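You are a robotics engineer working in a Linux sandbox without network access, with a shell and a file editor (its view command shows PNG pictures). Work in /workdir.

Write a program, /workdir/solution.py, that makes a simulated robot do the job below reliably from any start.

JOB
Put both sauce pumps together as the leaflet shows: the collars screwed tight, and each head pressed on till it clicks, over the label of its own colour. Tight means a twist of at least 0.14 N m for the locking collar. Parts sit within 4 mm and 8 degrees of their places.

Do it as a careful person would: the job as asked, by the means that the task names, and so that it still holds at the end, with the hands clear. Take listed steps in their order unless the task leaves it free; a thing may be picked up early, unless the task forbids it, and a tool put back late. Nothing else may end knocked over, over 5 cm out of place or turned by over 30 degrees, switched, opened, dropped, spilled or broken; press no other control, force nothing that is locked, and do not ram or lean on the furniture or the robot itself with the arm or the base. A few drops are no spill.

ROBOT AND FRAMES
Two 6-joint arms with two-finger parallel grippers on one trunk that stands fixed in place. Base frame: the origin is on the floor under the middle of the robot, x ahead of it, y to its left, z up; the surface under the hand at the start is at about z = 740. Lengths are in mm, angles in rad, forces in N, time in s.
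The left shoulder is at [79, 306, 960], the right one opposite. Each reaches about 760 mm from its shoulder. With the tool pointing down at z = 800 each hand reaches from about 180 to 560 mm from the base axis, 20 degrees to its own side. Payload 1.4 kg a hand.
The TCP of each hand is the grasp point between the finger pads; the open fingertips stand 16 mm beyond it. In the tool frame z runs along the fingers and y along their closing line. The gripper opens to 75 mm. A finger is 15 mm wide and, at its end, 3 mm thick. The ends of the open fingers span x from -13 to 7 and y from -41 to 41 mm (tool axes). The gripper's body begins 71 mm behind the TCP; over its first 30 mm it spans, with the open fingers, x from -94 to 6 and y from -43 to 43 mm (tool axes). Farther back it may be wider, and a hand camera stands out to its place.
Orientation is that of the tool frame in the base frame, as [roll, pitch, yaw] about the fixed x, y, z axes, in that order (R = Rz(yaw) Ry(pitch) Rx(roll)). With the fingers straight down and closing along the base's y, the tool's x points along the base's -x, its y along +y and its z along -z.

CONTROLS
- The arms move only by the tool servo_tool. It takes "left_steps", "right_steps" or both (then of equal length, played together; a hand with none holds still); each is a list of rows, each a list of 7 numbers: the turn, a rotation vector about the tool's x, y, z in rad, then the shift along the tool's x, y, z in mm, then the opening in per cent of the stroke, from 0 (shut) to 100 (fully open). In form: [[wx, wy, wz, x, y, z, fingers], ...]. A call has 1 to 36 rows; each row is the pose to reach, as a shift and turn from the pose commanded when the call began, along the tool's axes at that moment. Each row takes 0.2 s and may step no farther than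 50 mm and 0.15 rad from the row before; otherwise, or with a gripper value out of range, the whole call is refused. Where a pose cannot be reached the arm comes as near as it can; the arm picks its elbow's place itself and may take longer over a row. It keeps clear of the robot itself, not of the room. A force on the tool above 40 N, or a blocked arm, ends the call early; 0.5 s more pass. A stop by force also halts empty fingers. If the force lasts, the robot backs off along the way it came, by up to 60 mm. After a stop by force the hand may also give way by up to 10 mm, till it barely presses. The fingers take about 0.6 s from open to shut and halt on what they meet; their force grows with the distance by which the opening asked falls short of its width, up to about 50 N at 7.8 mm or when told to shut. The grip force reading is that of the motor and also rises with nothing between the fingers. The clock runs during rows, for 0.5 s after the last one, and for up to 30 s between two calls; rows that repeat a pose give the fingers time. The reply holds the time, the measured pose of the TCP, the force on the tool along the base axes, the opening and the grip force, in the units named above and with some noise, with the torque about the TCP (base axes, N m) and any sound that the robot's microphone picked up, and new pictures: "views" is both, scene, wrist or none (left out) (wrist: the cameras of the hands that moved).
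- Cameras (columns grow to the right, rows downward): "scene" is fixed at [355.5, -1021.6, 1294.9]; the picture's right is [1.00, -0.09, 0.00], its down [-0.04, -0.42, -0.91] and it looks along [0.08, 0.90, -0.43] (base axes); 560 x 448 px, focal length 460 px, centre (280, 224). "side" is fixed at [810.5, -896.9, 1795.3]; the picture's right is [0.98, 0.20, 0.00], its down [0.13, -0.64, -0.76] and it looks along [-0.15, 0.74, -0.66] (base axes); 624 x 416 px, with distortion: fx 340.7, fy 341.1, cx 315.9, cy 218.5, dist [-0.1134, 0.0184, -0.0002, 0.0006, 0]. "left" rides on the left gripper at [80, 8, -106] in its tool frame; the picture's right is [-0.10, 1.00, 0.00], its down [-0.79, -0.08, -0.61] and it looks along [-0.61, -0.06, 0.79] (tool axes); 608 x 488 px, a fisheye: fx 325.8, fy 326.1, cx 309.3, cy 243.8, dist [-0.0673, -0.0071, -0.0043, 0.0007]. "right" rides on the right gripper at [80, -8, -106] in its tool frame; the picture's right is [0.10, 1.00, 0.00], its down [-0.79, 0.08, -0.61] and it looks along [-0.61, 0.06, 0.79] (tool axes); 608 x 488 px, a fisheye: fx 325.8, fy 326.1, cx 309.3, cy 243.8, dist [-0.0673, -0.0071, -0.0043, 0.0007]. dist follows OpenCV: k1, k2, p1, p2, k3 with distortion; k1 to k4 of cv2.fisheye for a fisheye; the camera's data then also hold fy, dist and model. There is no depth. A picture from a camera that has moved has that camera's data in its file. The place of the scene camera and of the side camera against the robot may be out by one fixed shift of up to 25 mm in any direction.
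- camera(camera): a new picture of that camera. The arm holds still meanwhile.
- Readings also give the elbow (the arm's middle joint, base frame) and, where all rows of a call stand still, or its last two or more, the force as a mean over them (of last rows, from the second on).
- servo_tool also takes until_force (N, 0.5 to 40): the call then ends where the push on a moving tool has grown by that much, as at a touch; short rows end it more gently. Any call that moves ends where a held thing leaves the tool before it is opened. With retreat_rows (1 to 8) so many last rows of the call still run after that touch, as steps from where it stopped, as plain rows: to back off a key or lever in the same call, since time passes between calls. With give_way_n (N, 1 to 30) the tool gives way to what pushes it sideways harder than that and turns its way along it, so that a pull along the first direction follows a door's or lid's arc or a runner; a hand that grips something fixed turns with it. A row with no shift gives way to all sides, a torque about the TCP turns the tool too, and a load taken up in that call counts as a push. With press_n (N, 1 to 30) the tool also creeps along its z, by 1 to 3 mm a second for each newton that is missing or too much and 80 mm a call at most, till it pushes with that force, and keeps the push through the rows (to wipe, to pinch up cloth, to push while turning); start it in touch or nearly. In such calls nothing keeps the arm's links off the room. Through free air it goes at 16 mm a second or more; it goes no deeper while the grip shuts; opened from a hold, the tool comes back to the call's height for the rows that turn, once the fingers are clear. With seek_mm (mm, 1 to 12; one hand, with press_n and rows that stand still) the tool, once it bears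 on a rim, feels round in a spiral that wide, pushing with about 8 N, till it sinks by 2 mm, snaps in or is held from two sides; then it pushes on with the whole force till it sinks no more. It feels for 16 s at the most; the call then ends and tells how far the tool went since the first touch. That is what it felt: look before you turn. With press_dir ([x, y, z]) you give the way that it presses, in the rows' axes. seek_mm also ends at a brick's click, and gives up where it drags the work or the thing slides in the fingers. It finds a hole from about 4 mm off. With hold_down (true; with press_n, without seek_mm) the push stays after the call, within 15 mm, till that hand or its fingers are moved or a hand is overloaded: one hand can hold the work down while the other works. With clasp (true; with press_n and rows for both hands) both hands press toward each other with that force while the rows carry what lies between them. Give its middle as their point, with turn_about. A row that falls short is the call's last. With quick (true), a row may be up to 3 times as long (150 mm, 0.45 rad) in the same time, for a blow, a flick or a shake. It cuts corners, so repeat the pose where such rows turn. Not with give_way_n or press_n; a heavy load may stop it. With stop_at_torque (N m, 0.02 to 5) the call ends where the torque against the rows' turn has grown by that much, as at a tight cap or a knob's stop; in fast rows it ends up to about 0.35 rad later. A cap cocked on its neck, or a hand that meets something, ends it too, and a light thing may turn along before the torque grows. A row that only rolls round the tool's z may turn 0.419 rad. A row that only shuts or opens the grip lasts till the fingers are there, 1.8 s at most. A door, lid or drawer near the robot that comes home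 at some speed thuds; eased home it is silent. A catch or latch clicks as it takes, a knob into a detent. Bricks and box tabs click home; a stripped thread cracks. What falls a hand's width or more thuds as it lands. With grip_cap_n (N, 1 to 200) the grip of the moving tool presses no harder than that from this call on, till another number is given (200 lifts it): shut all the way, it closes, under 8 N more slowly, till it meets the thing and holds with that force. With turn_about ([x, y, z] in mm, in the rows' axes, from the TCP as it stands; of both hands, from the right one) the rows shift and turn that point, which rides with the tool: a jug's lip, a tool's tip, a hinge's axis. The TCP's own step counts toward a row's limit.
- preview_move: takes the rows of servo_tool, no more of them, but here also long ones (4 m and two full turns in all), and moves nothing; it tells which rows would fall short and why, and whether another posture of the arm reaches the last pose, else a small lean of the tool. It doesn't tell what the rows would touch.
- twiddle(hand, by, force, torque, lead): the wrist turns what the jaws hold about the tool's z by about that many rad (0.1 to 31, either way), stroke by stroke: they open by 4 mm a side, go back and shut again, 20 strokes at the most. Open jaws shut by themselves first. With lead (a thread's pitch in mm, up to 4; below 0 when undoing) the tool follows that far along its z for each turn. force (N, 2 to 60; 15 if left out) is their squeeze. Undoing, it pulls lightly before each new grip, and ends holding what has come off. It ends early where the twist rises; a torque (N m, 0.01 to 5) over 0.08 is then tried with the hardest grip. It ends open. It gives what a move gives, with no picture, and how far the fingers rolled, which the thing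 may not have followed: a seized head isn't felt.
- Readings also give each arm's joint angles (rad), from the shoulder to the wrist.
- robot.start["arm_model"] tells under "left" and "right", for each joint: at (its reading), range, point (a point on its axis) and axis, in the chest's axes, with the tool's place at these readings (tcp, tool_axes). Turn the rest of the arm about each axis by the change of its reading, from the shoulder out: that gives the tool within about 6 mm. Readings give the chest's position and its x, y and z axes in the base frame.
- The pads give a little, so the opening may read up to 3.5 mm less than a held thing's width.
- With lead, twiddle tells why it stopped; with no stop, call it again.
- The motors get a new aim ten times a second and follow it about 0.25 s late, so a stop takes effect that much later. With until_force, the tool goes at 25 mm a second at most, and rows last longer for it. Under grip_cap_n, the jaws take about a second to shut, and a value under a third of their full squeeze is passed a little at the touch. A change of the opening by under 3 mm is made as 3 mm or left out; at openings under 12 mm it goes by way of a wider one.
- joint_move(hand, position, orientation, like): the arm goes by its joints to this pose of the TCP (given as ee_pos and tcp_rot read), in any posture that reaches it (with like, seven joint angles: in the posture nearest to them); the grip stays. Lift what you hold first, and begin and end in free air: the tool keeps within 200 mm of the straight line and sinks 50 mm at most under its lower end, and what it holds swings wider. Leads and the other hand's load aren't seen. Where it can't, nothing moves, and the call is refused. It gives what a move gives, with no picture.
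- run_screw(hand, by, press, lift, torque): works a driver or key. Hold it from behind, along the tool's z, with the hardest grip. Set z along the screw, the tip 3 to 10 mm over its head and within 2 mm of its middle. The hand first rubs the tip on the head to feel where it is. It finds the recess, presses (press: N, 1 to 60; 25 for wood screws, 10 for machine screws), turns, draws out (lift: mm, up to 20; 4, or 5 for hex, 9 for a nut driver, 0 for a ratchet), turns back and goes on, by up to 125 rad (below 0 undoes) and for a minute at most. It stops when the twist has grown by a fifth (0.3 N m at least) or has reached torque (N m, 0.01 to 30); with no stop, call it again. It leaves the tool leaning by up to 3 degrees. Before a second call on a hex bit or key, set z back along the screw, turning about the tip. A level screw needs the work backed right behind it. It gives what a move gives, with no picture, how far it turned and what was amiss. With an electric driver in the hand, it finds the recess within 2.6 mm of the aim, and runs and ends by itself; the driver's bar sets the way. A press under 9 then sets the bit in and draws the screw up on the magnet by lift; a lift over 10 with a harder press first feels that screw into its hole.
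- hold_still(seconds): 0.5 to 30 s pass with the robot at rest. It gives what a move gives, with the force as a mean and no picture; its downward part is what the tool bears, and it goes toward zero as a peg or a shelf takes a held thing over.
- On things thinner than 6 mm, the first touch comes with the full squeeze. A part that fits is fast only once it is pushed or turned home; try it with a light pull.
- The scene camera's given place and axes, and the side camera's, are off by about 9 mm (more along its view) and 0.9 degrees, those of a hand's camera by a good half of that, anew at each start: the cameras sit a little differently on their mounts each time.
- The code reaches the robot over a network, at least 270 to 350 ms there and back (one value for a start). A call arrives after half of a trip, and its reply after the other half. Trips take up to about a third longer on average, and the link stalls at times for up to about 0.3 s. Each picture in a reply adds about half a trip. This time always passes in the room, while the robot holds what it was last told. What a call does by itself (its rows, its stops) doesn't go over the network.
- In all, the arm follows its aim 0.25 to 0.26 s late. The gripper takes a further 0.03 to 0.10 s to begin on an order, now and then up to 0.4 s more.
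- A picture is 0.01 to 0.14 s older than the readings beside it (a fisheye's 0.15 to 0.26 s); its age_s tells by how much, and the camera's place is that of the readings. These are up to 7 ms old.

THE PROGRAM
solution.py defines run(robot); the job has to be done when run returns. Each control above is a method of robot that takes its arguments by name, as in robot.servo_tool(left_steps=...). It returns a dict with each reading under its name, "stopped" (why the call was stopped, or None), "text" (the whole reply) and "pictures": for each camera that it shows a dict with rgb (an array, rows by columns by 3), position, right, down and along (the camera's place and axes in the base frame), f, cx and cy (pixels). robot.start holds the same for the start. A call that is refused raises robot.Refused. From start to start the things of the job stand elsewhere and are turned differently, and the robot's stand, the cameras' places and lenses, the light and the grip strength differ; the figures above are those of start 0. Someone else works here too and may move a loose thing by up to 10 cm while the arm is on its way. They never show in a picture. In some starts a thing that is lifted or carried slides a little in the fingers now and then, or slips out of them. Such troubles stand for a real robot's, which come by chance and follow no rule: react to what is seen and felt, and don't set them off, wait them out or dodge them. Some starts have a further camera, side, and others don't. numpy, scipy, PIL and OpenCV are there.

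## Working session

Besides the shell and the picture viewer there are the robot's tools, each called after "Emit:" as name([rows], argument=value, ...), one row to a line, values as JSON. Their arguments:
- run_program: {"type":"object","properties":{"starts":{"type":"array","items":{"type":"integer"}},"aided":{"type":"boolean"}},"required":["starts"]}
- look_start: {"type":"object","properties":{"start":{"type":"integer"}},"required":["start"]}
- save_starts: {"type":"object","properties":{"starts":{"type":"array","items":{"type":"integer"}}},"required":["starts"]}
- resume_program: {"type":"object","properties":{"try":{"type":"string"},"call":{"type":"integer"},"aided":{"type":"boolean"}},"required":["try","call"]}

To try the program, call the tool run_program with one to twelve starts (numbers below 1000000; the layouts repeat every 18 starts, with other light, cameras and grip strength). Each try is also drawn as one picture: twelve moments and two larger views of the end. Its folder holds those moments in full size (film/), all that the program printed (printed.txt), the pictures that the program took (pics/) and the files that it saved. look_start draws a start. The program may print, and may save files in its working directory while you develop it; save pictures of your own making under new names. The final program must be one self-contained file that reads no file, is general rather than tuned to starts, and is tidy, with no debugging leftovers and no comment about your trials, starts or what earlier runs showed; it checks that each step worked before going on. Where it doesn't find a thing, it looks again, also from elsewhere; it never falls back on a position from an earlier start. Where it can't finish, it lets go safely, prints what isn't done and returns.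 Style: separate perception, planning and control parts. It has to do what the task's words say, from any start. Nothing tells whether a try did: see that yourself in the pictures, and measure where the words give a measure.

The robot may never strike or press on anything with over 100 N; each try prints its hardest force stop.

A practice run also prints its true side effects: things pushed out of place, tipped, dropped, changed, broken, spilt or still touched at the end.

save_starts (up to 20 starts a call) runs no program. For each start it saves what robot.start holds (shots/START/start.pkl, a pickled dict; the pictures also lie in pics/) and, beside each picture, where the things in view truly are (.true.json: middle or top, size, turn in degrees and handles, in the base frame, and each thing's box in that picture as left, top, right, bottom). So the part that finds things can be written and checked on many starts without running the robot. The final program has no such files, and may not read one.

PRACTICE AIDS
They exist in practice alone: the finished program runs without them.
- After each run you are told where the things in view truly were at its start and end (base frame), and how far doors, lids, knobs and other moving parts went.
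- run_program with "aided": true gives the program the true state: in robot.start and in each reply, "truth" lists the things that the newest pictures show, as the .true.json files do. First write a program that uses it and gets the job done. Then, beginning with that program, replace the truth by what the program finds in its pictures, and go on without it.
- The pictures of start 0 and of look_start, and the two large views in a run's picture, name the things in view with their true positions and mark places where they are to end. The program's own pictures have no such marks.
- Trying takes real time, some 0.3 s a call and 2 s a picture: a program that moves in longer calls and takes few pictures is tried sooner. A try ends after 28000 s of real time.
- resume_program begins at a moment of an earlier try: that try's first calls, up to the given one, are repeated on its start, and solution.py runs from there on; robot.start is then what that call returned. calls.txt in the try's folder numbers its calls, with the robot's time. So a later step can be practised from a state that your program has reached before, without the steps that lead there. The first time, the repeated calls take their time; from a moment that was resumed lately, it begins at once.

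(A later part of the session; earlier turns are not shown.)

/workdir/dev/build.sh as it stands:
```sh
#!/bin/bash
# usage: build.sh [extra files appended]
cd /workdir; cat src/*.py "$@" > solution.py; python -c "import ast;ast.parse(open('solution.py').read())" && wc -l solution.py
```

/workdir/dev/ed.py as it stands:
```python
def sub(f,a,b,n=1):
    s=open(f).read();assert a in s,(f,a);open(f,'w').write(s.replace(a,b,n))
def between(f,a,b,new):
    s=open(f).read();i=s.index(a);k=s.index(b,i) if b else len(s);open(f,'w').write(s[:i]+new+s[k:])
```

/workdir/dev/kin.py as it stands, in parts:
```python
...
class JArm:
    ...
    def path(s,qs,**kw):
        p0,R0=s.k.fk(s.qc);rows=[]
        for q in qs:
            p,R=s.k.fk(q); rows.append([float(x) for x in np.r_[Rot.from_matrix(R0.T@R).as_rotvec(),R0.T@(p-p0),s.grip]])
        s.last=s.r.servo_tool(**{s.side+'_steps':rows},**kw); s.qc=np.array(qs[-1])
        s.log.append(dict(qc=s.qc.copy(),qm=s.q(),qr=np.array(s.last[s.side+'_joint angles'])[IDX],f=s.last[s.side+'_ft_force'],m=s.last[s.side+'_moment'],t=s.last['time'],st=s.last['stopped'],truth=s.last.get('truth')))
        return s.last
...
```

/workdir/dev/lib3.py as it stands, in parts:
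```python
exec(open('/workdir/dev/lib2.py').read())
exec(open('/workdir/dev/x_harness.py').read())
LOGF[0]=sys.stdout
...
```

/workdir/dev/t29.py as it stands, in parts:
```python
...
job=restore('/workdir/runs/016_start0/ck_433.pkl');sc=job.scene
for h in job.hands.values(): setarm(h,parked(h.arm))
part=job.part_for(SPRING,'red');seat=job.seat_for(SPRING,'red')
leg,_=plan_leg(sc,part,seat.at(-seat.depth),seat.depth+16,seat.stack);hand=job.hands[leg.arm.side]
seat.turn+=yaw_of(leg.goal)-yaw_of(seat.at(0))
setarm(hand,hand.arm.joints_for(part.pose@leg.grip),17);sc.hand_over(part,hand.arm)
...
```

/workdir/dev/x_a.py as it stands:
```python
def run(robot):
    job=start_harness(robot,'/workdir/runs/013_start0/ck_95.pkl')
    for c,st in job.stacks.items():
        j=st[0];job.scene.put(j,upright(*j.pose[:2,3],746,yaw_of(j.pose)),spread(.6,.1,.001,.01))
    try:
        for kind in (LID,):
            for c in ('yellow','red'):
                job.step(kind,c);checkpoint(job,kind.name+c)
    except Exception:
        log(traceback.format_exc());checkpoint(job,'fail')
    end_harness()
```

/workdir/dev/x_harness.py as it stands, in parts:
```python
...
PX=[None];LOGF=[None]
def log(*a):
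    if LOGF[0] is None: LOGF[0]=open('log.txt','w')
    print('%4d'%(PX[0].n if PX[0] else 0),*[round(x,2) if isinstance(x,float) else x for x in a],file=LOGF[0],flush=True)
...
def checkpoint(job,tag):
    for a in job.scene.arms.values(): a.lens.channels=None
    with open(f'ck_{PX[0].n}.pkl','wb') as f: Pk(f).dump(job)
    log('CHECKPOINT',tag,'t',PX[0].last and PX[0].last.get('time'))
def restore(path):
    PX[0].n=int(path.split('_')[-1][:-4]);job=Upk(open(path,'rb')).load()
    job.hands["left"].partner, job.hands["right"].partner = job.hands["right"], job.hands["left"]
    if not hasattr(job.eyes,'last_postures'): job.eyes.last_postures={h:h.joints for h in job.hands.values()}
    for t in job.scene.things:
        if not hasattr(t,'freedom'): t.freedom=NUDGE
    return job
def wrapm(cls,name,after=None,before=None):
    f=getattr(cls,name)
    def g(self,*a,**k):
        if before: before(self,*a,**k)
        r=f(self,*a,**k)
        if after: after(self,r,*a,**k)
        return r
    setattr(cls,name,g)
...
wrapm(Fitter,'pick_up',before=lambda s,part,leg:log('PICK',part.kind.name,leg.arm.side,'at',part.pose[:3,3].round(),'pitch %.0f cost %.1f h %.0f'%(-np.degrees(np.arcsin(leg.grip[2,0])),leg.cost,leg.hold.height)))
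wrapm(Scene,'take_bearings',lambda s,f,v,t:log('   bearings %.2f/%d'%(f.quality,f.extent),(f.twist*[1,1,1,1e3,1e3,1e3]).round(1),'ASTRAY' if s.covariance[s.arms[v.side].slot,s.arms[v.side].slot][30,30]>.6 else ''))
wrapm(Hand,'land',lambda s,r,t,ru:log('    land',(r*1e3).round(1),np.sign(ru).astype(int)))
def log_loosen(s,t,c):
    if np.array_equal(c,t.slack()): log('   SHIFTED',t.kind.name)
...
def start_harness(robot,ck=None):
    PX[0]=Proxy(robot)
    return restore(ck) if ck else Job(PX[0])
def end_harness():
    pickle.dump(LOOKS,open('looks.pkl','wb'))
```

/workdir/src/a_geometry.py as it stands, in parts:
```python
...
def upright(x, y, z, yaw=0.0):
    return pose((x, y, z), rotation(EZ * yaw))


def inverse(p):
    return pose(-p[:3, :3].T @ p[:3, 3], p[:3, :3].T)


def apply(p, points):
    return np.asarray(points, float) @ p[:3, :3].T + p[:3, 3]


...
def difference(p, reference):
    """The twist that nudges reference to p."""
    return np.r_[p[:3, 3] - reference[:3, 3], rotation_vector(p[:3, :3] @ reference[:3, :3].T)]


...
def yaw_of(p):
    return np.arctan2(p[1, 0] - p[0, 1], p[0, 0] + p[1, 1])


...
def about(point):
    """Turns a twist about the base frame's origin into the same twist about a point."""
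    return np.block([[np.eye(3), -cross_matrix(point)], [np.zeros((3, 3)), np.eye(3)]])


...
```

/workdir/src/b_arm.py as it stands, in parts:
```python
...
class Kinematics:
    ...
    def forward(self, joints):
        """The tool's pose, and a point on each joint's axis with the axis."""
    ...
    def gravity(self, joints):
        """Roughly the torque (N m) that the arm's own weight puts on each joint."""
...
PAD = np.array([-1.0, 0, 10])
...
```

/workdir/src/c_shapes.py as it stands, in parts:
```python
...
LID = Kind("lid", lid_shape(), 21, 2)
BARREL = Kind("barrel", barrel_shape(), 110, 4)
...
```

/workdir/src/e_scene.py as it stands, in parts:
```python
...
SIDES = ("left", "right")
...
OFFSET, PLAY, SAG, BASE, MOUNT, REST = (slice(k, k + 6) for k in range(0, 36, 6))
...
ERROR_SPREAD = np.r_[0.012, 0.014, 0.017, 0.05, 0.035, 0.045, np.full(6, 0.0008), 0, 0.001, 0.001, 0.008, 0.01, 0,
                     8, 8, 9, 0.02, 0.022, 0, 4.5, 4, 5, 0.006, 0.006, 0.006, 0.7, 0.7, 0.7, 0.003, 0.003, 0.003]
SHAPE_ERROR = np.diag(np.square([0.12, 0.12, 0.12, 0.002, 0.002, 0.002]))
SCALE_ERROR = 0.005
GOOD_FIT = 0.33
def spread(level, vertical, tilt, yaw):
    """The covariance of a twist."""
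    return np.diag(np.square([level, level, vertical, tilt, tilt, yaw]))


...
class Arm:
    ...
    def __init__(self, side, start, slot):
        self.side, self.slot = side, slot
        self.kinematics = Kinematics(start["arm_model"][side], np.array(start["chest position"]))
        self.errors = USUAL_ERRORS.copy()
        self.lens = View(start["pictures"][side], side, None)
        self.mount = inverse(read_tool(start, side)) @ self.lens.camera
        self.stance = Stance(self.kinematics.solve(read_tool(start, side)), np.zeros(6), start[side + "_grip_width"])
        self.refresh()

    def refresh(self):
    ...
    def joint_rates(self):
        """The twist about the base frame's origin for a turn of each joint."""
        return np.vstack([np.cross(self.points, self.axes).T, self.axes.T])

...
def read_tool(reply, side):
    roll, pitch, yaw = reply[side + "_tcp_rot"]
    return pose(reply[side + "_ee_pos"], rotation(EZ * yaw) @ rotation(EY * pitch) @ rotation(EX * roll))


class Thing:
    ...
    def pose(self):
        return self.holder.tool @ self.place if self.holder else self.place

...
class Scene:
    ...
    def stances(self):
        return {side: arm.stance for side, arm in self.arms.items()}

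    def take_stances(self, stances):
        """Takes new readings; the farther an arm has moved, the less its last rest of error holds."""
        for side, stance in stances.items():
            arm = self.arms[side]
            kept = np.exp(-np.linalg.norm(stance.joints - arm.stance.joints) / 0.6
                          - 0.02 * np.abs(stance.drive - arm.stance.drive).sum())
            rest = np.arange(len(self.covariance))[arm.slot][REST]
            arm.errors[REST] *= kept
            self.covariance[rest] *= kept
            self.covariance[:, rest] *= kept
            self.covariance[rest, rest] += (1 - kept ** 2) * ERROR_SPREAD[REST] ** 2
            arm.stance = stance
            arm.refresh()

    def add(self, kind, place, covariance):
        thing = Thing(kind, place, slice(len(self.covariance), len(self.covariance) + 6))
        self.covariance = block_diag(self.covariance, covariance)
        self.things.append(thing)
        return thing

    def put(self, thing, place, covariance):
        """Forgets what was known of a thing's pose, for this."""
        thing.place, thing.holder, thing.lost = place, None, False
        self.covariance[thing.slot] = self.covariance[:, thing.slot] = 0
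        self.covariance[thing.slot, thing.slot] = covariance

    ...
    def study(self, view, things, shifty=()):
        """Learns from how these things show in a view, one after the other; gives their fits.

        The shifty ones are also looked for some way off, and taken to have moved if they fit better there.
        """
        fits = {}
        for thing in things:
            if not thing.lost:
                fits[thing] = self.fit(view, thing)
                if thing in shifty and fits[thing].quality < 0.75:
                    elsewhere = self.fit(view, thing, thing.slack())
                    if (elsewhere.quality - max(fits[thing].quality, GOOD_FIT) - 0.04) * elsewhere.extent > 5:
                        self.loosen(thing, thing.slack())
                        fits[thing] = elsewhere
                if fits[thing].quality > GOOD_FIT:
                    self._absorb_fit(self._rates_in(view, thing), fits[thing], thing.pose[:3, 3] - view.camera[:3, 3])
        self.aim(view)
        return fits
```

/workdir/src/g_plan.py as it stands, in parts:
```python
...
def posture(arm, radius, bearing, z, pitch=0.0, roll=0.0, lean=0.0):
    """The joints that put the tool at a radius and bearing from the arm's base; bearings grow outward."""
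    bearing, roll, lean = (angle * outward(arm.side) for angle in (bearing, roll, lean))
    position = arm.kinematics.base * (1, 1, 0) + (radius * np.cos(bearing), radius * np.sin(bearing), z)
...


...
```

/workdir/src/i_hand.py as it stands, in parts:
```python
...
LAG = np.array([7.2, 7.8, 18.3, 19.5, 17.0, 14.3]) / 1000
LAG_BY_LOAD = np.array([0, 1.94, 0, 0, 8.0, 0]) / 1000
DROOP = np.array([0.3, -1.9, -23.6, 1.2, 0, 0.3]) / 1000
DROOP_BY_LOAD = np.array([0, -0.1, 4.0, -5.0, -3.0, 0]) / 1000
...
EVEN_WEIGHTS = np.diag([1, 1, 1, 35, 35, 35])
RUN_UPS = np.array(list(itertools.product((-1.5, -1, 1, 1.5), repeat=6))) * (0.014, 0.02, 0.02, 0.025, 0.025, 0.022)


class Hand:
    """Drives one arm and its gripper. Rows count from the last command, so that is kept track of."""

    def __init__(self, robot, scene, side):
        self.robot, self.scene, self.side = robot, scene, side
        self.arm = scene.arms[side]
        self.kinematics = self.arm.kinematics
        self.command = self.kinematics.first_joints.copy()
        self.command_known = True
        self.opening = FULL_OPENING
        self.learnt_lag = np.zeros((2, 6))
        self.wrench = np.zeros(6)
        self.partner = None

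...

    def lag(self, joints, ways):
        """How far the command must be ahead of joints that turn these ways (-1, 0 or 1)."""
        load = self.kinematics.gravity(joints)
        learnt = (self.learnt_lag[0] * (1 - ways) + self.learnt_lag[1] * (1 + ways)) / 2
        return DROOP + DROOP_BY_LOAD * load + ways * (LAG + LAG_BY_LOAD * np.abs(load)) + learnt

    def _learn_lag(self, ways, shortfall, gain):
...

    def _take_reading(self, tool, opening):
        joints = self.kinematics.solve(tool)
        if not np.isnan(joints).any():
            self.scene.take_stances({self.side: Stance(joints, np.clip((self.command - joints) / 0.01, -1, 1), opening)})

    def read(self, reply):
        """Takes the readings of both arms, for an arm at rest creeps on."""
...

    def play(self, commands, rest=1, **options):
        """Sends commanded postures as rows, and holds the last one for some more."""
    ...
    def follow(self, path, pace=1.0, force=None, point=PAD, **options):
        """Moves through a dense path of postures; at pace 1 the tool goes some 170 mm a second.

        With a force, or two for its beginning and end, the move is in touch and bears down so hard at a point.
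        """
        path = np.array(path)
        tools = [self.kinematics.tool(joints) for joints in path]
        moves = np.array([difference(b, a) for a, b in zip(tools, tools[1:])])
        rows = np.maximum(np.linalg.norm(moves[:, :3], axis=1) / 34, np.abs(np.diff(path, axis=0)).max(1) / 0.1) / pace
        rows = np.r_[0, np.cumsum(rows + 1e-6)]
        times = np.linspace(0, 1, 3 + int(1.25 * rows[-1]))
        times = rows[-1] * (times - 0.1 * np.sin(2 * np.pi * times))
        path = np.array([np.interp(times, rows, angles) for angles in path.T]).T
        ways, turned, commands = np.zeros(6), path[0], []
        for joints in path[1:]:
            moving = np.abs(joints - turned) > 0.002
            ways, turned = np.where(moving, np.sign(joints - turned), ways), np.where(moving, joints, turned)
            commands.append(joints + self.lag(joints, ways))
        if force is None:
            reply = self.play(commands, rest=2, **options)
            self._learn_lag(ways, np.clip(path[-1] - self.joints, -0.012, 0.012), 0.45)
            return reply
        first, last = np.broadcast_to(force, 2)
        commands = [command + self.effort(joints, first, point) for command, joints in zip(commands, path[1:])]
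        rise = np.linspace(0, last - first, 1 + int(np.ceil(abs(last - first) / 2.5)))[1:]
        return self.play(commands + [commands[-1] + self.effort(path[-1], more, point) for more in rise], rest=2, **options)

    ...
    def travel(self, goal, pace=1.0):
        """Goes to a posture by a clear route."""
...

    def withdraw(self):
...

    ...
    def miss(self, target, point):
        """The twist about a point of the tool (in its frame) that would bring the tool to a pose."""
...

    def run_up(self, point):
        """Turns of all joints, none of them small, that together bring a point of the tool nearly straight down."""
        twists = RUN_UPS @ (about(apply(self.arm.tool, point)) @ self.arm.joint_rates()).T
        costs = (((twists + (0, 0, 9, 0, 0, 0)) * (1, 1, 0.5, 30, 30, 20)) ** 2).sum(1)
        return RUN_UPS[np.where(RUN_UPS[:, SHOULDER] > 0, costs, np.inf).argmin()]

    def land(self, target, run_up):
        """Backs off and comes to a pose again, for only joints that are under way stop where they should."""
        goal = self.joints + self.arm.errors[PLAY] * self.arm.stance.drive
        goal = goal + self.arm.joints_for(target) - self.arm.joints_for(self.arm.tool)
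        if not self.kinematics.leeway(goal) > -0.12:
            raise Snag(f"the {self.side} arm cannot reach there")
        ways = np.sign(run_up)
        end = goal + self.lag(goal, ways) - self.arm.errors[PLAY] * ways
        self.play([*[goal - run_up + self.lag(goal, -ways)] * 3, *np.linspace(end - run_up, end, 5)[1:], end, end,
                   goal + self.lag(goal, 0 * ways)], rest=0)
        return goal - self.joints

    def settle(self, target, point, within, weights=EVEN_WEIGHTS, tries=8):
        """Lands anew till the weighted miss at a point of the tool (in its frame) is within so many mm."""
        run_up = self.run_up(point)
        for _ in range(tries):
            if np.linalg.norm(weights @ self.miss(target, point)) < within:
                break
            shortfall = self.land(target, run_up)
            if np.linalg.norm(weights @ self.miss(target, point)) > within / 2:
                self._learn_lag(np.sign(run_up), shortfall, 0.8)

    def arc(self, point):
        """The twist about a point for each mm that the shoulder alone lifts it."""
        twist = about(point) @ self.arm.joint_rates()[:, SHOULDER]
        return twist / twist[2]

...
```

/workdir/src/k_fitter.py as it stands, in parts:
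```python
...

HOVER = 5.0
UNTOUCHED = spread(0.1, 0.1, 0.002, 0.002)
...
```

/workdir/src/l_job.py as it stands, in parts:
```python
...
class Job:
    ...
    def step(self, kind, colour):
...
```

```bash
cd /workdir && grep -v "^ *[0-9]* *File\|~~~\|^      " runs/022_start0/log.txt | cut -c1-200 | head -100
```

```text
  95 PICK lid left at [350. 399. 744.] pitch -0 cost 0.7 h 7
  98    bearings 0.80/509 [ 1.3  0.7  0.2 -2.6  0.9 -3.2] 
  98   look l *lid:0.80/137
 100    bearings 0.79/430 [ 0.  -0.2  0.8 -5.2 -1.  -3. ] 
 100   look l *lid:0.81/200
 101     land [ 0.7 -0.6  6.7 -7.4 -1.4 -3.1] [ 1  1  1 -1  1 -1]
 103   look l *lid:0.85/209
 104     land [-0.5 -1.7  4.5 -2.6 -2.  -2.3] [ 1  1  1 -1  1 -1]
 105  gripped 57.5 24.0 place [-0.2 -0.  23.3] F [-0.2 -0.3  0.5] M [0.03 0.02 0.01]
 107   look l *lid:0.81/188
 110    bearings 0.72/424 [  8.7  -4.    1.1  -6.6  -7.9 -11.6] ASTRAY
 110   look r *jar:0.72/54 *lid:0.60/76
 111    bearings 0.66/295 [ 0.7 -3.1  1.2  1.4  0.2 -2.9] 
 111   look l *jar:0.54/45 *lid:0.63/189
 111  measured off [-3.2  0.8 12. ] rot [0.4 0.3 0.4] sd [0.29 0.31 0.3 ] supp z 746.0 tilt 0.0 | lid [310 -11 874] y162 t1 jar [312 -11 798] y162 t0
 112     land [ 3.6 -5.2  3.3 -5.8  2.4  2. ] [ 1  1  1 -1  1 -1]
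 112  aimed off [1.1 0.4 3.4] rot [-0.3  0.1  0.1] at mouth [0.57 1.24]
 113   look r *jar:0.76/45 *lid:0.58/73
 114    SHIFTED jar
 114   look l *jar:0.86/11 *lid:0.62/188
 114  measured off [2.3 0.1 4.4] rot [-0.4  0.1 -0.4] sd [0.96 0.54 0.33] supp z 746.0 tilt 0.1 | lid [313 -13 866] y162 t0 jar [312 -11 798] y162 t0
 115     land [-0.7  1.5 -1.4  2.5  2.8 -2.9] [ 1  1  1 -1  1 -1]
 116     land [-0.5  1.1 -3.1  2.6  1.9  1.2] [ 1  1  1 -1  1 -1]
 117     land [ 0.4  0.2 -4.2  1.2  0.7  0.1] [ 1  1  1 -1  1 -1]
 118     land [-0.3  2.9 -3.1 -1.1 -0.5 -2.6] [ 1  1  1 -1  1 -1]
 119     land [-2.5  1.3 -2.2  2.8 -1.4  2.3] [ 1  1  1 -1  1 -1]
 120     land [ 0.8 -1.4  3.7 -2.8  0.4 -2.5] [ 1  1  1 -1  1 -1]
 120  aimed off [ 0.7 -1.3  4.9] rot [-0.6 -0.3  0.2] at mouth [ 0.03 -0.12]
 121  dipped 12.91 off [ 0.2  0.1 -0.1] rot [0.1 0.2 0.3] at mouth [0.26 0.03] F [-1.5  1.6  2.8] M [-0.12  0.   -0.01]
 122   look r *jar:0.75/43 *lid:0.58/57
 123   look l *jar:0.56/47 *lid:0.66/189
 123  measured off [-1.6 -2.6 -0.1] rot [-0.   0.3  0.6] sd [0.29 0.3  0.33] supp z 746.1 tilt 0.2 | lid [311 -14 862] y162 t1 jar [312 -11 798] y162 t0
 125     land [-2.6  4.6 -1.8 -2.2 -3.4 -4.1] [ 1  1  1 -1  1 -1]
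 125  aimed off [-0.5 -1.2  6.4] rot [-0.5 -0.6  0. ] at mouth [-1.4   0.29]
 126   look r *jar:0.76/47 *lid:0.59/70
 127   look l *jar:0.52/46 *lid:0.65/188
 127  measured off [-0.1 -2.4  6.8] rot [-0.6 -0.5  0. ] sd [0.24 0.25 0.31] supp z 746.1 tilt 0.3 | lid [313 -14 868] y162 t1 jar [312 -11 798] y162 t0
 128     land [ 1.   0.4 -5.7  7.6 -1.1 -1.5] [ 1  1  1 -1  1 -1]
 129     land [ 0.5 -1.1  4.1 -5.2  2.5  1.7] [ 1  1  1 -1  1 -1]
 130     land [ 2.2 -0.4 -1.3  3.1 -1.2 -0.6] [ 1  1  1 -1  1 -1]
 131     land [ 0.6 -4.2 10.  -9.8  1.6  1.6] [ 1  1  1 -1  1 -1]
 131  aimed off [ 0.4 -1.3  5.4] rot [-0.5 -0.1 -0.1] at mouth [-0.31 -0.04]
 132  dipped 13.4 off [-0.7 -0.5 -0.6] rot [ 0.2  0.3 -0.1] at mouth [-0.58 -0.69] F [0.2 1.1 3.2] M [-0.17 -0.03  0.  ]
 133   look r *jar:0.71/38 *lid:0.57/55
 134   look l *jar:0.56/45 *lid:0.64/188
 134  measured off [-0.9 -2.1 -0.1] rot [-0.3  0.3 -0.1] sd [0.29 0.3  0.33] supp z 746.1 tilt 0.3 | lid [312 -14 861] y161 t1 jar [312 -12 798] y162 t0
 136     land [-2.1  3.1 -7.2 10.1 -1.5 -1.1] [ 1  1  1 -1  1 -1]
 136  aimed off [ 0.4 -2.7  4. ] rot [-0.9 -0.7 -0.1] at mouth [-0.16 -1.69]
 137   look r *jar:0.75/44 *lid:0.56/70
 138   look l *jar:0.57/48 *lid:0.64/188
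 138  measured off [ 0.6 -3.7  4.6] rot [-0.8 -0.6 -0.3] sd [0.24 0.25 0.32] supp z 746.1 tilt 0.4 | lid [313 -15 866] y162 t1 jar [312 -11 798] y162 t0
 139     land [ 1.1  0.1 -2.8  1.1  0.5 -2.8] [ 1  1  1 -1  1 -1]
 139  aimed off [ 0.4 -0.6  4. ] rot [-0.6 -0.3  0.2] at mouth [-0.13  0.38]
 140  dipped 11.98 off [-0.8 -0.1 -0.5] rot [-0.1  0.1  0.1] at mouth [-0.7  -0.22] F [-2.   1.6  3.4] M [-0.18  0.   -0.01]
 141   look r *jar:0.76/43 *lid:0.55/56
 142    SHIFTED jar
 142   look l *jar:0.90/11 *lid:0.65/188
 142  measured off [ 0.6 -0.7  0. ] rot [-0.3  0.2 -0.3] sd [0.96 0.51 0.35] supp z 746.2 tilt 0.5 | lid [312 -13 861] y162 t0 jar [312 -12 798] y162 t0
 144     land [-2.2  0.9  0.5 -0.  -3.7 -0.9] [ 1  1  1 -1  1 -1]
 144  aimed off [ 0.4 -1.8  5.2] rot [-0.5 -0.6 -0.1] at mouth [-0.31 -0.52]
 145   look r *jar:0.74/46 *lid:0.59/70
 146   look l *jar:0.57/46 *lid:0.63/188
 146  measured off [-0.9 -4.5  6. ] rot [-0.5 -0.4 -0.2] sd [0.26 0.27 0.32] supp z 746.2 tilt 0.5 | lid [311 -16 867] y162 t0 jar [312 -12 798] y162 t0
 147     land [-2.3 -3.6  1.5 -3.6 -3.3  0.6] [ 1  1  1 -1  1 -1]
 148     land [ 1.5  1.9  2.4 -0.5  2.4  1.6] [ 1  1  1 -1  1 -1]
 149     land [ 2.6 -3.9  4.6 -3.7  3.6  0.3] [ 1  1  1 -1  1 -1]
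 149  aimed off [ 0.8 -0.9  4. ] rot [-0.6 -0.   0.2] at mouth [0.28 0.07]
 150  dipped 11.96 off [ 0.1 -0.9 -0.5] rot [-0.3  0.2  0.2] at mouth [ 0.2  -1.03] F [-1.5  1.7  2.2] M [-0.13 -0.02 -0.01]
 151   look r *jar:0.65/31 *lid:0.56/56
 152    SHIFTED jar
 152   look l *jar:0.88/11 *lid:0.65/188
 152  measured off [ 1.2 -0.5 -0.2] rot [-0.5  0.3 -0.4] sd [0.99 0.53 0.35] supp z 746.2 tilt 0.6 | lid [312 -13 861] y162 t1 jar [312 -12 798] y162 t0
 154     land [-0.3  1.5 -8.9  7.4 -6.9  1.9] [ 1  1  1 -1  1 -1]
 154  aimed off [ 1.6 -0.2  3.3] rot [-0.4 -0.8 -0.1] at mouth [1.18 0.65]
 155   look r *jar:0.74/45 *lid:0.47/71
 156   look l *jar:0.61/46 *lid:0.64/188
 156  measured off [-0.2 -4.   3.4] rot [-0.4 -0.6  0.3] sd [0.26 0.27 0.32] supp z 746.2 tilt 0.6 | lid [312 -15 865] y162 t1 jar [312 -12 798] y162 t0
 157     land [-1.8  0.7  2.3 -0.5  2.7 -0.4] [ 1  1  1 -1  1 -1]
 158     land [ 1.1 -1.3  6.3 -5.8  1.4 -1.7] [ 1  1  1 -1  1 -1]
 158  aimed off [ 0.8 -1.3  5.6] rot [-0.6 -0.2  0.2] at mouth [-0.    0.02]
 159  dipped 13.56 off [-1.  -0.1 -0.1] rot [0.2 0.3 0.1] at mouth [-0.93 -0.16] F [-1.5  2.2  1.6] M [-0.14  0.01  0.  ]
 160   look r *jar:0.73/41 *lid:0.55/56
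 161    SHIFTED jar
 161   look l *jar:0.90/10 *lid:0.65/188
 161  measured off [ 0.9 -0.4 -0.1] rot [-0.2  0.4 -0.2] sd [0.94 0.52 0.35] supp z 746.2 tilt 0.6 | lid [312 -13 861] y162 t1 jar [312 -12 798] y162 t0
 162 Traceback (most recent call last):
    job.step(kind,c);checkpoint(job,kind.name+c)
    self.fitter.install(part, self.seat_for(kind, colour))
    hand, watcher, leg = self.set_in(part, seat)
    self.enter(hand, watcher, part, seat)
    raise Snag(f"the {part.kind.name} does not go in")
<run_path>.Snag: the lid does not go in

 162 CHECKPOINT fail t 322.4
```

```bash
cd /workdir && export OMP_NUM_THREADS=1 OPENBLAS_NUM_THREADS=1 && python - <<'EOF'
exec(open('dev/ed.py').read())
f='src/e_scene.py'
between(f,"    def take_stances","    def add(self",'''    def take_stances(self, stances):
        """Takes new readings. An arm's rest of error wanders a little with each move, and fades as it goes elsewhere."""
        for side, stance in stances.items():
            arm = self.arms[side]
            rest = np.arange(len(self.covariance))[arm.slot][REST]
            away = np.linalg.norm(stance.joints - arm.abode)
            if away > 0.2:
                kept, arm.abode = np.exp(-away / 0.7), stance.joints
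                arm.errors[REST] *= kept
                self.covariance[rest] *= kept
                self.covariance[:, rest] *= kept
                wander = 1 - kept ** 2
            else:
                wander = np.linalg.norm(stance.joints - arm.stance.joints) + 0.004 * np.abs(stance.drive - arm.stance.drive).sum()
            self.covariance[rest, rest] += wander * ERROR_SPREAD[REST] ** 2
            arm.stance = stance
            arm.refresh()

''')
sub(f,'''start[side + "_grip_width"])
        self.refresh()''','''start[side + "_grip_width"])
        self.abode = self.stance.joints
        self.refresh()''')
sub(f,"0.7, 0.7, 0.7, 0.003, 0.003, 0.003]","1.1, 1.1, 1.1, 0.004, 0.004, 0.004]")
sub(f,"SCALE_ERROR = 0.005","SCALE_ERROR = 0.009")
sub(f,"- 0.04) * elsewhere.extent > 5:","- 0.04) * elsewhere.extent > 8:")
sub('dev/x_harness.py',"    for t in job.scene.things:\n","    for a in job.scene.arms.values():\n        if not hasattr(a,'abode'): a.abode=a.stance.joints\n    for t in job.scene.things:\n")
sub('dev/x_harness.py',"[30,30]>.6","[30,30]>1.5")
open('dev/x_a.py','w').write('''def run(robot):
    job=start_harness(robot,'/workdir/runs/013_start0/ck_95.pkl');D=[]
    try:
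        for side,P in (('left',[(400,-.95,930,0),(270,-.3,930,.1)]),('right',[(450,.2,930,.4),(350,-.5,980,-.2)])):
            h=job.hands[side];h.partner.withdraw()
            for p in P:
                goal=posture(h.arm,*p);h.travel(goal);ru0=h.run_up(PAD);ways=np.sign(ru0);h.learnt_lag[:]=0
                J=about(apply(h.arm.tool,PAD))@h.arm.joint_rates();log(side,p,ru0*1e3,J@ru0)
                for name,k,back,ramp,hold in (('a',1,3,4,2),('b',2,3,4,2),('c',2,3,9,2),('d',2,3,4,0),('e',2,3,2,2)):
                    E=[];ru=ru0*k
                    for i in range(9):
                        g=goal+np.random.default_rng(i).normal(size=6)*.003
                        end=g+h.lag(g,ways)
                        h.play([*[g-ru+h.lag(g,-ways)]*back,*np.linspace(end-ru,end,ramp+1)[1:],*[end]*hold,g+h.lag(g,0*ways)],rest=0)
                        E.append(h.joints-g)
                    E=np.array(E);T=E@J.T;arc=J[:,1]/J[2,1];T=T-np.outer(T[:,2],arc)
                    log(name,'mean',(E.mean(0)*ways*1e3).round(1),'sd',(E.std(0,ddof=1)*1e3).round(1),'xy sd',T.std(0,ddof=1)[:2]);D.append((side,p,name,goal,E))
    except Exception:
        log(traceback.format_exc())
    pickle.dump(D,open('land.pkl','wb'))
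''')
EOF
dev/build.sh dev/x_harness.py dev/x_a.py
```

```text
2216 solution.py
```

Emit:
resume_program(try="013_start0", call=95)

```text
start 0: the program ran to its end; ended at 604 s after 140 calls; force stops 0; side effects: none; picture: runs/023_start0/film.png
truly, at the start (base frame, mm): sauce pump stand middle [361.0, -27.0, 765.0], turned -18.0 degrees; sauce jar middle [498.0, 384.0, 796.0], turned -98.0 degrees; jar lid middle [350.0, 403.0, 754.0], turned -98.0 degrees; pump barrel middle [502.0, 300.0, 799.0], turned -98.0 degrees; pump spring middle [453.0, 233.0, 774.0], turned -98.0 degrees; pump piston middle [408.0, 313.0, 788.0], turned -98.0 degrees; sauce jar middle [506.0, -378.0, 796.0], turned 88.0 degrees; jar lid middle [336.0, -351.0, 754.0], turned 16.0 degrees; pump barrel middle [299.0, -495.0, 795.0], turned 175.0 degrees; pump spring middle [463.0, -240.0, 774.0], turned -90.0 degrees; pump piston middle [408.0, -313.0, 788.0], turned -90.0 degrees; locking collar middle [364.0, 250.0, 752.0], turned -8.0 degrees; yellow pump head middle [384.0, -502.0, 754.0], turned 60.0 degrees; locking collar middle [373.0, -245.0, 752.0], turned 0.0 degrees; red pump head middle [295.0, 310.0, 758.0], turned -98.0 degrees; left sauce pump tray middle [405.0, 326.0, 749.0], turned -98.0 degrees
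truly, at the end (base frame, mm): sauce pump stand middle [361.0, -27.0, 765.0], turned -18.0 degrees; sauce jar middle [312.0, -11.0, 798.0], turned 162.0 degrees; jar lid middle [350.0, 403.0, 754.0], turned -98.0 degrees; pump barrel middle [502.0, 300.0, 799.0], turned -98.0 degrees; pump spring middle [453.0, 233.0, 774.0], turned -98.0 degrees; pump piston middle [408.0, 313.0, 788.0], turned -98.0 degrees; sauce jar middle [411.0, -44.0, 798.0], turned 162.0 degrees; jar lid middle [336.0, -351.0, 754.0], turned 16.0 degrees; pump barrel middle [299.0, -495.0, 795.0], turned 175.0 degrees; pump spring middle [463.0, -240.0, 774.0], turned -90.0 degrees; pump piston middle [408.0, -313.0, 788.0], turned -90.0 degrees; locking collar middle [364.0, 250.0, 752.0], turned -8.0 degrees; yellow pump head middle [384.0, -502.0, 754.0], turned 60.0 degrees; locking collar middle [373.0, -245.0, 752.0], turned 0.0 degrees; red pump head middle [295.0, 310.0, 758.0], turned -98.0 degrees; right sauce pump tray middle [403.0, -325.0, 749.0], turned -90.0 degrees
```

```bash
cd /workdir && cut -c1-170 runs/023_start0/log.txt
```

```text
  97 left (400, -0.95, 930, 0) [-14.   20.   20.  -25.  -37.5 -22. ] [  0.63  -0.43 -12.53  -0.01   0.04  -0.01]
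 106 a mean [-1.9 -3.4  3.5 -0.  -6.8  0.1] sd [1.6 3.7 6.8 5.1 2.  1.4] xy sd [0.57 0.51]
 115 b mean [-2.6 -1.1  2.2 -0.8 -6.9  0.2] sd [1.6 3.3 3.2 2.  1.7 2.3] xy sd [0.6  0.37]
 124 c mean [-2.6 -3.2  7.9  2.4 -6.6 -1.3] sd [0.8 2.8 5.1 4.  1.1 1.8] xy sd [0.49 0.61]
 133 d mean [ -4.4  -7.3   0.   -6.9 -15.   -6.7] sd [0.8 2.8 3.8 2.7 1.3 1. ] xy sd [0.36 0.35]
 142 e mean [-2.2  2.   8.5  0.4 -7.6 -3.4] sd [2.5 4.5 6.  4.2 1.2 3.3] xy sd [0.84 1.28]
 143 left (270, -0.3, 930, 0.1) [-14.  20.  20. -25. -25. -22.] [-0.28  0.59 -9.96 -0.02  0.02 -0.01]
 152 a mean [-3.8 -7.8  8.1  3.8 -6.5 -3.4] sd [1.9 1.  1.7 1.8 2.6 1.9] xy sd [0.37 0.41]
 161 b mean [-3.9 -5.   5.8  1.1 -6.1 -4.3] sd [1.4 4.4 4.6 3.2 1.5 3.1] xy sd [0.58 0.37]
 170 c mean [-3.4 -6.3  7.4  1.8 -5.7 -2.9] sd [1.8 3.7 2.1 2.5 1.8 1.9] xy sd [0.21 0.39]
 179 d mean [ -4.7  -9.7   1.9  -8.1 -12.4  -9. ] sd [1.3 1.8 1.9 2.1 0.9 3.1] xy sd [0.33 0.43]
 188 e mean [-1.1 -3.3  6.7 -0.7 -6.6 -1.1] sd [2.3 3.5 5.8 4.  1.3 3. ] xy sd [0.69 0.86]
 190 right (450, 0.2, 930, 0.4) [-14.   20.   20.  -25.  -37.5 -22. ] [ -0.08  -0.24 -13.05   0.03   0.01   0.02]
 199 a mean [-2.3 -3.8  2.  -1.  -5.1 -2.8] sd [1.3 2.  5.4 4.5 1.5 1.7] xy sd [0.6 0.3]
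 208 b mean [-1.6 -3.   1.6 -2.8 -4.5 -3.5] sd [2.2 3.  6.3 3.7 1.9 2.2] xy sd [0.9  0.61]
 217 c mean [-2.4 -2.7 -2.5 -3.1 -6.3 -2.4] sd [1.  1.9 3.3 2.6 1.9 2.1] xy sd [0.37 0.25]
 226 d mean [ -2.3  -4.6  -7.7 -12.5 -13.4  -9.1] sd [1.4 3.4 5.6 4.5 0.9 2. ] xy sd [0.48 0.7 ]
 235 e mean [-1.8  3.1 -3.5 -7.8 -5.7 -4.8] sd [1.8 3.8 6.8 4.3 1.7 1.7] xy sd [0.98 0.56]
 235 Traceback (most recent call last):
  File "solution.py", line 2203, in run
    goal=posture(h.arm,*p);h.travel(goal);ru0=h.run_up(PAD);ways=np.sign(ru0);h.learnt_lag[:]=0
                           ~~~~~~~~^^^^^^
  File "solution.py", line 1746, in travel
    self.follow(Space(self.scene, self.arm).route(goal, self.arm.stance.opening if self.load else self.opening), pace)
                ~~~~~~~~~~~~~~~~~~~~~~~~~~~~~~~~~^^^^^^^^^^^^^^^^^^^^^^^^^^^^^^^^^^^^^^^^^^^^^^^^^^^^^^^^^^^^^^
  File "solution.py", line 1410, in route
    raise NoRoute(f"the {self.arm.side} arm cannot reach there")
<run_path>.NoRoute: the right arm cannot reach there
```

```bash
cd /workdir && export OMP_NUM_THREADS=1 OPENBLAS_NUM_THREADS=1 && python - <<'EOF'
exec(open('dev/ed.py').read())
f='src/i_hand.py'
sub(f,"* (0.014, 0.02, 0.02, 0.025, 0.025, 0.022)","* (0.02, 0.03, 0.03, 0.036, 0.036, 0.032)")
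sub(f,"(twists + (0, 0, 9, 0, 0, 0))","(twists + (0, 0, 13, 0, 0, 0))")
between(f,"    def lag(self","    def _take_reading",'''    def lag(self, joints, ways, learnt=None):
        """How far the command must be ahead of joints that turn these ways (-1, 0 or 1)."""
        load = self.kinematics.gravity(joints)
        back, forth = self.travel_lag if learnt is None else learnt
        return (DROOP + DROOP_BY_LOAD * load + ways * (LAG + LAG_BY_LOAD * np.abs(load))
                + (back * (1 - ways) + forth * (1 + ways)) / 2)

''')
sub(f,"        self.learnt_lag = np.zeros((2, 6))\n","        self.travel_lag, self.landing_lag = np.zeros((2, 2, 6))\n")
sub(f,"self._learn_lag(ways, np.clip(path[-1] - self.joints, -0.012, 0.012), 0.45)","learn_lag(self.travel_lag, ways, path[-1] - self.joints, 0.35)")
sub(f,'''class Hand:''','''def learn_lag(learnt, ways, shortfall, gain):
    """Adds to what is learnt of the lag of each joint, backward and forward."""
    learnt += gain * np.clip(shortfall, -0.015, 0.015) * np.array([ways < 0, ways > 0])
    np.clip(learnt, -0.025, 0.025, out=learnt)


class Hand:''')
between(f,"        end = goal + self.lag(goal, ways) - self","        return goal - self.joints",'''        end = goal + self.lag(goal, ways, self.landing_lag) - self.arm.errors[PLAY] * ways
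        self.play([*[goal - run_up + self.lag(goal, -ways)] * 3, *np.linspace(end - run_up, end, 8)[1:], end, end,
                   goal + self.lag(goal, 0 * ways)], rest=0)
''')
between(f,"        for _ in range(tries):","    def arc(",'''        for count in range(tries):
            if np.linalg.norm(weights @ self.miss(target, point)) < within * (1 + 0.08 * count):
                break
            learn_lag(self.landing_lag, np.sign(run_up), self.land(target, run_up), max(0.6 - 0.1 * count, 0.3))

''')
sub('dev/x_harness.py',"    for t in job.scene.things:\n","    for h in job.hands.values():\n        if not hasattr(h,'travel_lag'): h.travel_lag,h.landing_lag=h.learnt_lag,np.zeros((2,6))\n    for t in job.scene.things:\n")
sub('dev/x_harness.py',"wrapm(Hand,'land',lambda s,r,t,ru:log('    land',(r*1e3).round(1),np.sign(ru).astype(int)))\n","")
sub('src/k_fitter.py',"HOVER = 5.0","HOVER = 7.0")
open('dev/x_a.py','w').write('''def run(robot):
    job=start_harness(robot,'/workdir/runs/013_start0/ck_95.pkl')
    for c,st in job.stacks.items():
        j=st[0];job.scene.put(j,upright(*j.pose[:2,3],746,yaw_of(j.pose)),spread(.6,.1,.001,.01))
    try:
        for kind in (LID,BARREL):
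            for c in ('yellow','red'):
                job.step(kind,c);checkpoint(job,kind.name+c)
    except Exception:
        log(traceback.format_exc());checkpoint(job,'fail')
    end_harness()
''')
EOF
dev/build.sh dev/x_harness.py dev/x_a.py
```

```text
2209 solution.py
```

Emit:
resume_program(try="013_start0", call=95, aided=true)

```text
start 0: the program ran to its end; ended at 340 s after 68 calls; force stops 0; side effects: pumps lid mustard is still touched; picture: runs/024_start0/film.png
truly, at the start (base frame, mm): sauce pump stand middle [361.0, -27.0, 765.0], turned -18.0 degrees; sauce jar middle [498.0, 384.0, 796.0], turned -98.0 degrees; jar lid middle [350.0, 403.0, 754.0], turned -98.0 degrees; pump barrel middle [502.0, 300.0, 799.0], turned -98.0 degrees; pump spring middle [453.0, 233.0, 774.0], turned -98.0 degrees; pump piston middle [408.0, 313.0, 788.0], turned -98.0 degrees; sauce jar middle [506.0, -378.0, 796.0], turned 88.0 degrees; jar lid middle [336.0, -351.0, 754.0], turned 16.0 degrees; pump barrel middle [299.0, -495.0, 795.0], turned 175.0 degrees; pump spring middle [463.0, -240.0, 774.0], turned -90.0 degrees; pump piston middle [408.0, -313.0, 788.0], turned -90.0 degrees; locking collar middle [364.0, 250.0, 752.0], turned -8.0 degrees; yellow pump head middle [384.0, -502.0, 754.0], turned 60.0 degrees; locking collar middle [373.0, -245.0, 752.0], turned 0.0 degrees; red pump head middle [295.0, 310.0, 758.0], turned -98.0 degrees; left sauce pump tray middle [405.0, 326.0, 749.0], turned -98.0 degrees
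truly, at the end (base frame, mm): sauce pump stand middle [361.0, -27.0, 765.0], turned -18.0 degrees; sauce jar middle [311.0, -10.0, 798.0], turned 163.0 degrees; jar lid middle [313.0, -15.0, 875.0], turned 162.0 degrees; pump barrel middle [502.0, 300.0, 799.0], turned -98.0 degrees; pump spring middle [453.0, 233.0, 774.0], turned -98.0 degrees; pump piston middle [408.0, 313.0, 788.0], turned -98.0 degrees; sauce jar middle [411.0, -44.0, 798.0], turned 162.0 degrees; jar lid middle [336.0, -351.0, 754.0], turned 16.0 degrees; pump barrel middle [299.0, -495.0, 795.0], turned 175.0 degrees; pump spring middle [463.0, -240.0, 774.0], turned -90.0 degrees; pump piston middle [408.0, -313.0, 788.0], turned -90.0 degrees; locking collar middle [364.0, 250.0, 752.0], turned -8.0 degrees; yellow pump head middle [384.0, -502.0, 754.0], turned 60.0 degrees; locking collar middle [373.0, -245.0, 752.0], turned 0.0 degrees; red pump head middle [295.0, 310.0, 758.0], turned -98.0 degrees; right sauce pump tray middle [403.0, -325.0, 749.0], turned -90.0 degrees
```

```bash
cd /workdir && grep -v "^ *[0-9]* *File\|~~~\|^      \|look\|bearings.*\] $" runs/024_start0/log.txt | cut -c1-180 | head -100
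```

```text
  95 PICK lid left at [350. 399. 744.] pitch -0 cost 0.7 h 7
 108  gripped 57.3 24.2 place [-0.1 -0.  23.5] F [-0.6 -0.4  0.4] M [ 0.04 -0.05  0.02]
 114  measured off [-2.9  0.  11.7] rot [0.1 0.1 0.3] sd [0.31 0.33 0.33] supp z 746.0 tilt 0.0 | lid [310 -11 874] y162 t1 jar [312 -11 798] y162 t0
 115  aimed off [ 0.3 -1.1  4.2] rot [-0.8 -0.1  0. ] at mouth [-0.3  -0.12]
 117  measured off [-0.2 -3.7  5.6] rot [-0.9 -0.  -0.1] sd [0.24 0.26 0.32] supp z 746.0 tilt 0.1 | lid [312 -15 867] y161 t1 jar [312 -11 798] y162 t0
 120  aimed off [ 1.1 -0.9  5.9] rot [-0.7 -0.6 -0.1] at mouth [0.3  0.51]
 121  dipped 13.88 off [-0.1  0.6 -1.7] rot [ 0.3  0.  -0.2] at mouth [0.13 0.18] F [-0.6  2.2  2.4] M [-0.07 -0.03  0.04]
 123  measured off [-0.1 -0.6 -2.1] rot [ 0.7  0.1 -0.2] sd [0.3  0.33 0.32] supp z 746.1 tilt 0.1 | lid [313 -12 860] y161 t1 jar [312 -11 798] y162 t0
 126  aimed off [ 0.8 -0.8  6.4] rot [-0.9 -0.7  0.1] at mouth [-0.04  0.73]
 128  measured off [ 0.  -2.2  7.2] rot [-0.9 -0.6  0.1] sd [0.24 0.26 0.31] supp z 746.1 tilt 0.2 | lid [313 -14 869] y162 t1 jar [312 -12 798] y162 t0
 132  aimed off [ 0.4 -1.4  6.7] rot [-0.8 -0.4  0.1] at mouth [-0.54  0.2 ]
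 133  dipped 14.7 off [ 0.   0.4 -0.6] rot [0.1 0.1 0.1] at mouth [0.09 0.24] F [-2.   1.7  3.7] M [-0.05 -0.1   0.01]
 135  measured off [ 0.6 -1.4 -0.3] rot [0.1 0.1 0. ] sd [0.3  0.35 0.32] supp z 746.1 tilt 0.2 | lid [313 -13 862] y162 t0 jar [312 -12 799] y162 t0
 137  aimed off [ 1.6 -0.8  5.1] rot [-0.6 -0.6  0.1] at mouth [0.86 0.43]
 139  measured off [ 1.5 -2.3  5.7] rot [-0.5 -0.6 -0.3] sd [0.24 0.26 0.29] supp z 746.1 tilt 0.3 | lid [314 -14 867] y162 t1 jar [312 -12 798] y162 t0
 140  aimed off [ 1.5 -1.7  7.4] rot [-0.9 -0.7 -0.3] at mouth [0.53 0.  ]
 141  dipped 15.36 off [ 0.1  0.2 -0.7] rot [ 0.2 -0.1 -0.3] at mouth [0.19 0.07] F [-1.5  2.5  3.9] M [-0.08 -0.04  0.  ]
 143  measured off [ 0.9 -1.8 -0.2] rot [-0.1  0.  -0.5] sd [0.31 0.34 0.3 ] supp z 746.1 tilt 0.4 | lid [314 -14 861] y162 t0 jar [312 -12 798] y162 t0
 145  aimed off [-0.2 -2.7  6.3] rot [-0.6 -0.4  0. ] at mouth [-1.1  -1.14]
 147  measured off [-0.2 -4.   6.9] rot [-0.7 -0.3  0.2] sd [0.23 0.26 0.28] supp z 746.1 tilt 0.4 | lid [312 -16 869] y162 t1 jar [312 -12 798] y162 t0
 151  aimed off [ 0.6 -1.4  7.2] rot [-0.8 -0.7 -0.1] at mouth [-0.38  0.31]
 152  dipped 15.16 off [-0.9  1.  -1.9] rot [ 0.5  0.  -0.1] at mouth [-0.63  0.49] F [-1.6  2.8  1.6] M [-0.06  0.04  0.02]
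 154  measured off [-0.7 -0.8 -2.3] rot [ 0.3 -0.  -0.1] sd [0.29 0.34 0.3 ] supp z 746.1 tilt 0.5 | lid [312 -13 860] y162 t1 jar [312 -12 798] y162 t0
 156  aimed off [ 1.2 -0.9  5.7] rot [-1.  -0.4 -0.1] at mouth [0.39 0.52]
 158  measured off [ 1.6 -3.2  6.6] rot [-0.8 -0.3 -0.4] sd [0.25 0.26 0.29] supp z 746.1 tilt 0.5 | lid [314 -14 868] y162 t1 jar [311 -10 798] y163 t0
 159  aimed off [ 1.1 -1.7  6. ] rot [-0.9 -0.8  0.2] at mouth [ 0.3  -0.21]
 160  dipped 13.99 off [-0.7 -0.7 -0.5] rot [-0.1 -0.3 -0. ] at mouth [-0.63 -0.85] F [-1.1  1.9  4. ] M [-0.08  0.05  0.02]
 162  measured off [ 0.5 -2.9 -0.5] rot [-0.1 -0.2 -0.3] sd [0.31 0.36 0.29] supp z 746.1 tilt 0.5 | lid [312 -13 861] y162 t0 jar [311 -10 798] y163 t0
 163 Traceback (most recent call last):
    job.step(kind,c);checkpoint(job,kind.name+c)
    self.fitter.install(part, self.seat_for(kind, colour))
    hand, watcher, leg = self.set_in(part, seat)
    self.enter(hand, watcher, part, seat)
    raise Snag(f"the {part.kind.name} does not go in")
<run_path>.Snag: the lid does not go in

 163 CHECKPOINT fail t 339.4
```

```bash
cd /workdir && export OMP_NUM_THREADS=1 OPENBLAS_NUM_THREADS=1 && cat > dev/x_a.py <<'EOF'
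def run(robot):
    job=start_harness(robot,'/workdir/runs/013_start0/ck_95.pkl');R=PX[0]
    def cam(p): return pose(p['position'],np.array([p[k] for k in ('right','down','along')]).T)
    K=[1,1,1,1e3,1e3,1e3]
    for side in SIDES:
        h=job.hands[side];h.partner.withdraw();log(side,'mount',h.arm.mount[:3,3])
        for p in [(400,-.95,930,0),(270,-.3,930,.1)]:
            h.travel(posture(h.arm,*p));h.land(h.arm.tool,h.run_up(PAD));t0=read_tool(R.last,side)
            for i in range(2):
                c=cam(R.camera(camera=side)['pictures'][side]);log(' cam ',difference(c@inverse(h.arm.mount),t0)*K)
                r=R.hold_still(seconds=.5);log(' hold',difference(read_tool(r,side),t0)*K)
            r=h.play([h.command],views='wrist');log(' both',difference(read_tool(r,side),t0)*K,difference(inverse(read_tool(r,side))@cam(r['pictures'][side]),h.arm.mount)*K)
EOF
dev/build.sh dev/x_harness.py dev/x_a.py
```

```text
2210 solution.py
```

Emit:
resume_program(try="013_start0", call=95)

```text
start 0: the program ran to its end; ended at 251 s after 30 calls; force stops 0; side effects: none; picture: runs/025_start0/film.png
truly, at the start (base frame, mm): sauce pump stand middle [361.0, -27.0, 765.0], turned -18.0 degrees; sauce jar middle [498.0, 384.0, 796.0], turned -98.0 degrees; jar lid middle [350.0, 403.0, 754.0], turned -98.0 degrees; pump barrel middle [502.0, 300.0, 799.0], turned -98.0 degrees; pump spring middle [453.0, 233.0, 774.0], turned -98.0 degrees; pump piston middle [408.0, 313.0, 788.0], turned -98.0 degrees; sauce jar middle [506.0, -378.0, 796.0], turned 88.0 degrees; jar lid middle [336.0, -351.0, 754.0], turned 16.0 degrees; pump barrel middle [299.0, -495.0, 795.0], turned 175.0 degrees; pump spring middle [463.0, -240.0, 774.0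], turned -90.0 degrees; pump piston middle [408.0, -313.0, 788.0], turned -90.0 degrees; locking collar middle [364.0, 250.0, 752.0], turned -8.0 degrees; yellow pump head middle [384.0, -502.0, 754.0], turned 60.0 degrees; locking collar middle [373.0, -245.0, 752.0], turned 0.0 degrees; red pump head middle [295.0, 310.0, 758.0], turned -98.0 degrees; left sauce pump tray middle [405.0, 326.0, 749.0], turned -98.0 degrees
truly, at the end (base frame, mm): sauce pump stand middle [361.0, -27.0, 765.0], turned -18.0 degrees; sauce jar middle [312.0, -11.0, 798.0], turned 162.0 degrees; jar lid middle [350.0, 403.0, 754.0], turned -98.0 degrees; pump barrel middle [502.0, 300.0, 799.0], turned -98.0 degrees; pump spring middle [453.0, 233.0, 774.0], turned -98.0 degrees; pump piston middle [408.0, 313.0, 788.0], turned -98.0 degrees; sauce jar middle [411.0, -44.0, 798.0], turned 162.0 degrees; jar lid middle [336.0, -351.0, 754.0], turned 16.0 degrees; pump barrel middle [299.0, -495.0, 795.0], turned 175.0 degrees; pump spring middle [463.0, -240.0, 774.0], turned -90.0 degrees; pump piston middle [408.0, -313.0, 788.0], turned -90.0 degrees; locking collar middle [364.0, 250.0, 752.0], turned -8.0 degrees; yellow pump head middle [384.0, -502.0, 754.0], turned 60.0 degrees; locking collar middle [373.0, -245.0, 752.0], turned 0.0 degrees; red pump head middle [295.0, 310.0, 758.0], turned -98.0 degrees; right sauce pump tray middle [403.0, -325.0, 749.0], turned -90.0 degrees
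```

```bash
cd /workdir && cut -c1-170 runs/025_start0/log.txt
```

```text
  96 left mount [  79.95    6.76 -106.24]
  99  cam  [ 0.45 -0.6   0.27  1.    1.53  0.24]
 100  hold [-0.1 -0.1  0.   0.   0.   0. ]
 101  cam  [ 0.45 -0.6   0.27  1.    1.53  0.24]
 102  hold [-0.1 -0.1  0.1  0.   0.   0. ]
 103  both [-0.1 -0.1  0.1  0.   0.   0. ] [-0.91  0.22 -0.3   0.66  1.53 -0.26]
 106  cam  [ 0.27 -0.29  0.35  0.61  0.66 -0.36]
 107  hold [0.1 0.  0.1 0.  0.  0. ]
 108  cam  [ 0.31 -0.3   0.39  0.45  0.28 -0.35]
 109  hold [0.2 0.  0.2 0.  0.  0. ]
 110  both [0.3 0.  0.3 0.  0.  0. ] [-0.34 -0.23 -0.2  -0.35 -0.18  0.39]
 111 right mount [  80.95   -7.64 -104.97]
 114  cam  [-0.07  1.05 -0.05 -1.09 -0.63 -0.27]
 115  hold [ 0.  -0.2  0.2  0.   0.   0. ]
 116  cam  [-0.05  0.98  0.08 -0.83 -0.81 -0.34]
 117  hold [ 0.1 -0.2  0.3  0.8 -0.6  0. ]
 118  both [ 0.1 -0.1  0.4  0.8 -0.6  0. ] [-0.9   0.91  0.11  1.09  0.65  0.28]
 121  cam  [-0.29  0.53  0.26 -0.4   0.29 -0.67]
 122  hold [0.  0.  0.1 0.  0.  0. ]
 123  cam  [-0.29  0.53  0.27 -0.32  0.25 -0.63]
 124  hold [0.  0.  0.1 0.  0.  0. ]
 125  both [ 0.    0.    0.1   0.59 -1.91 -0.  ] [-0.11  0.57 -0.39  0.27  2.19  0.52]
```

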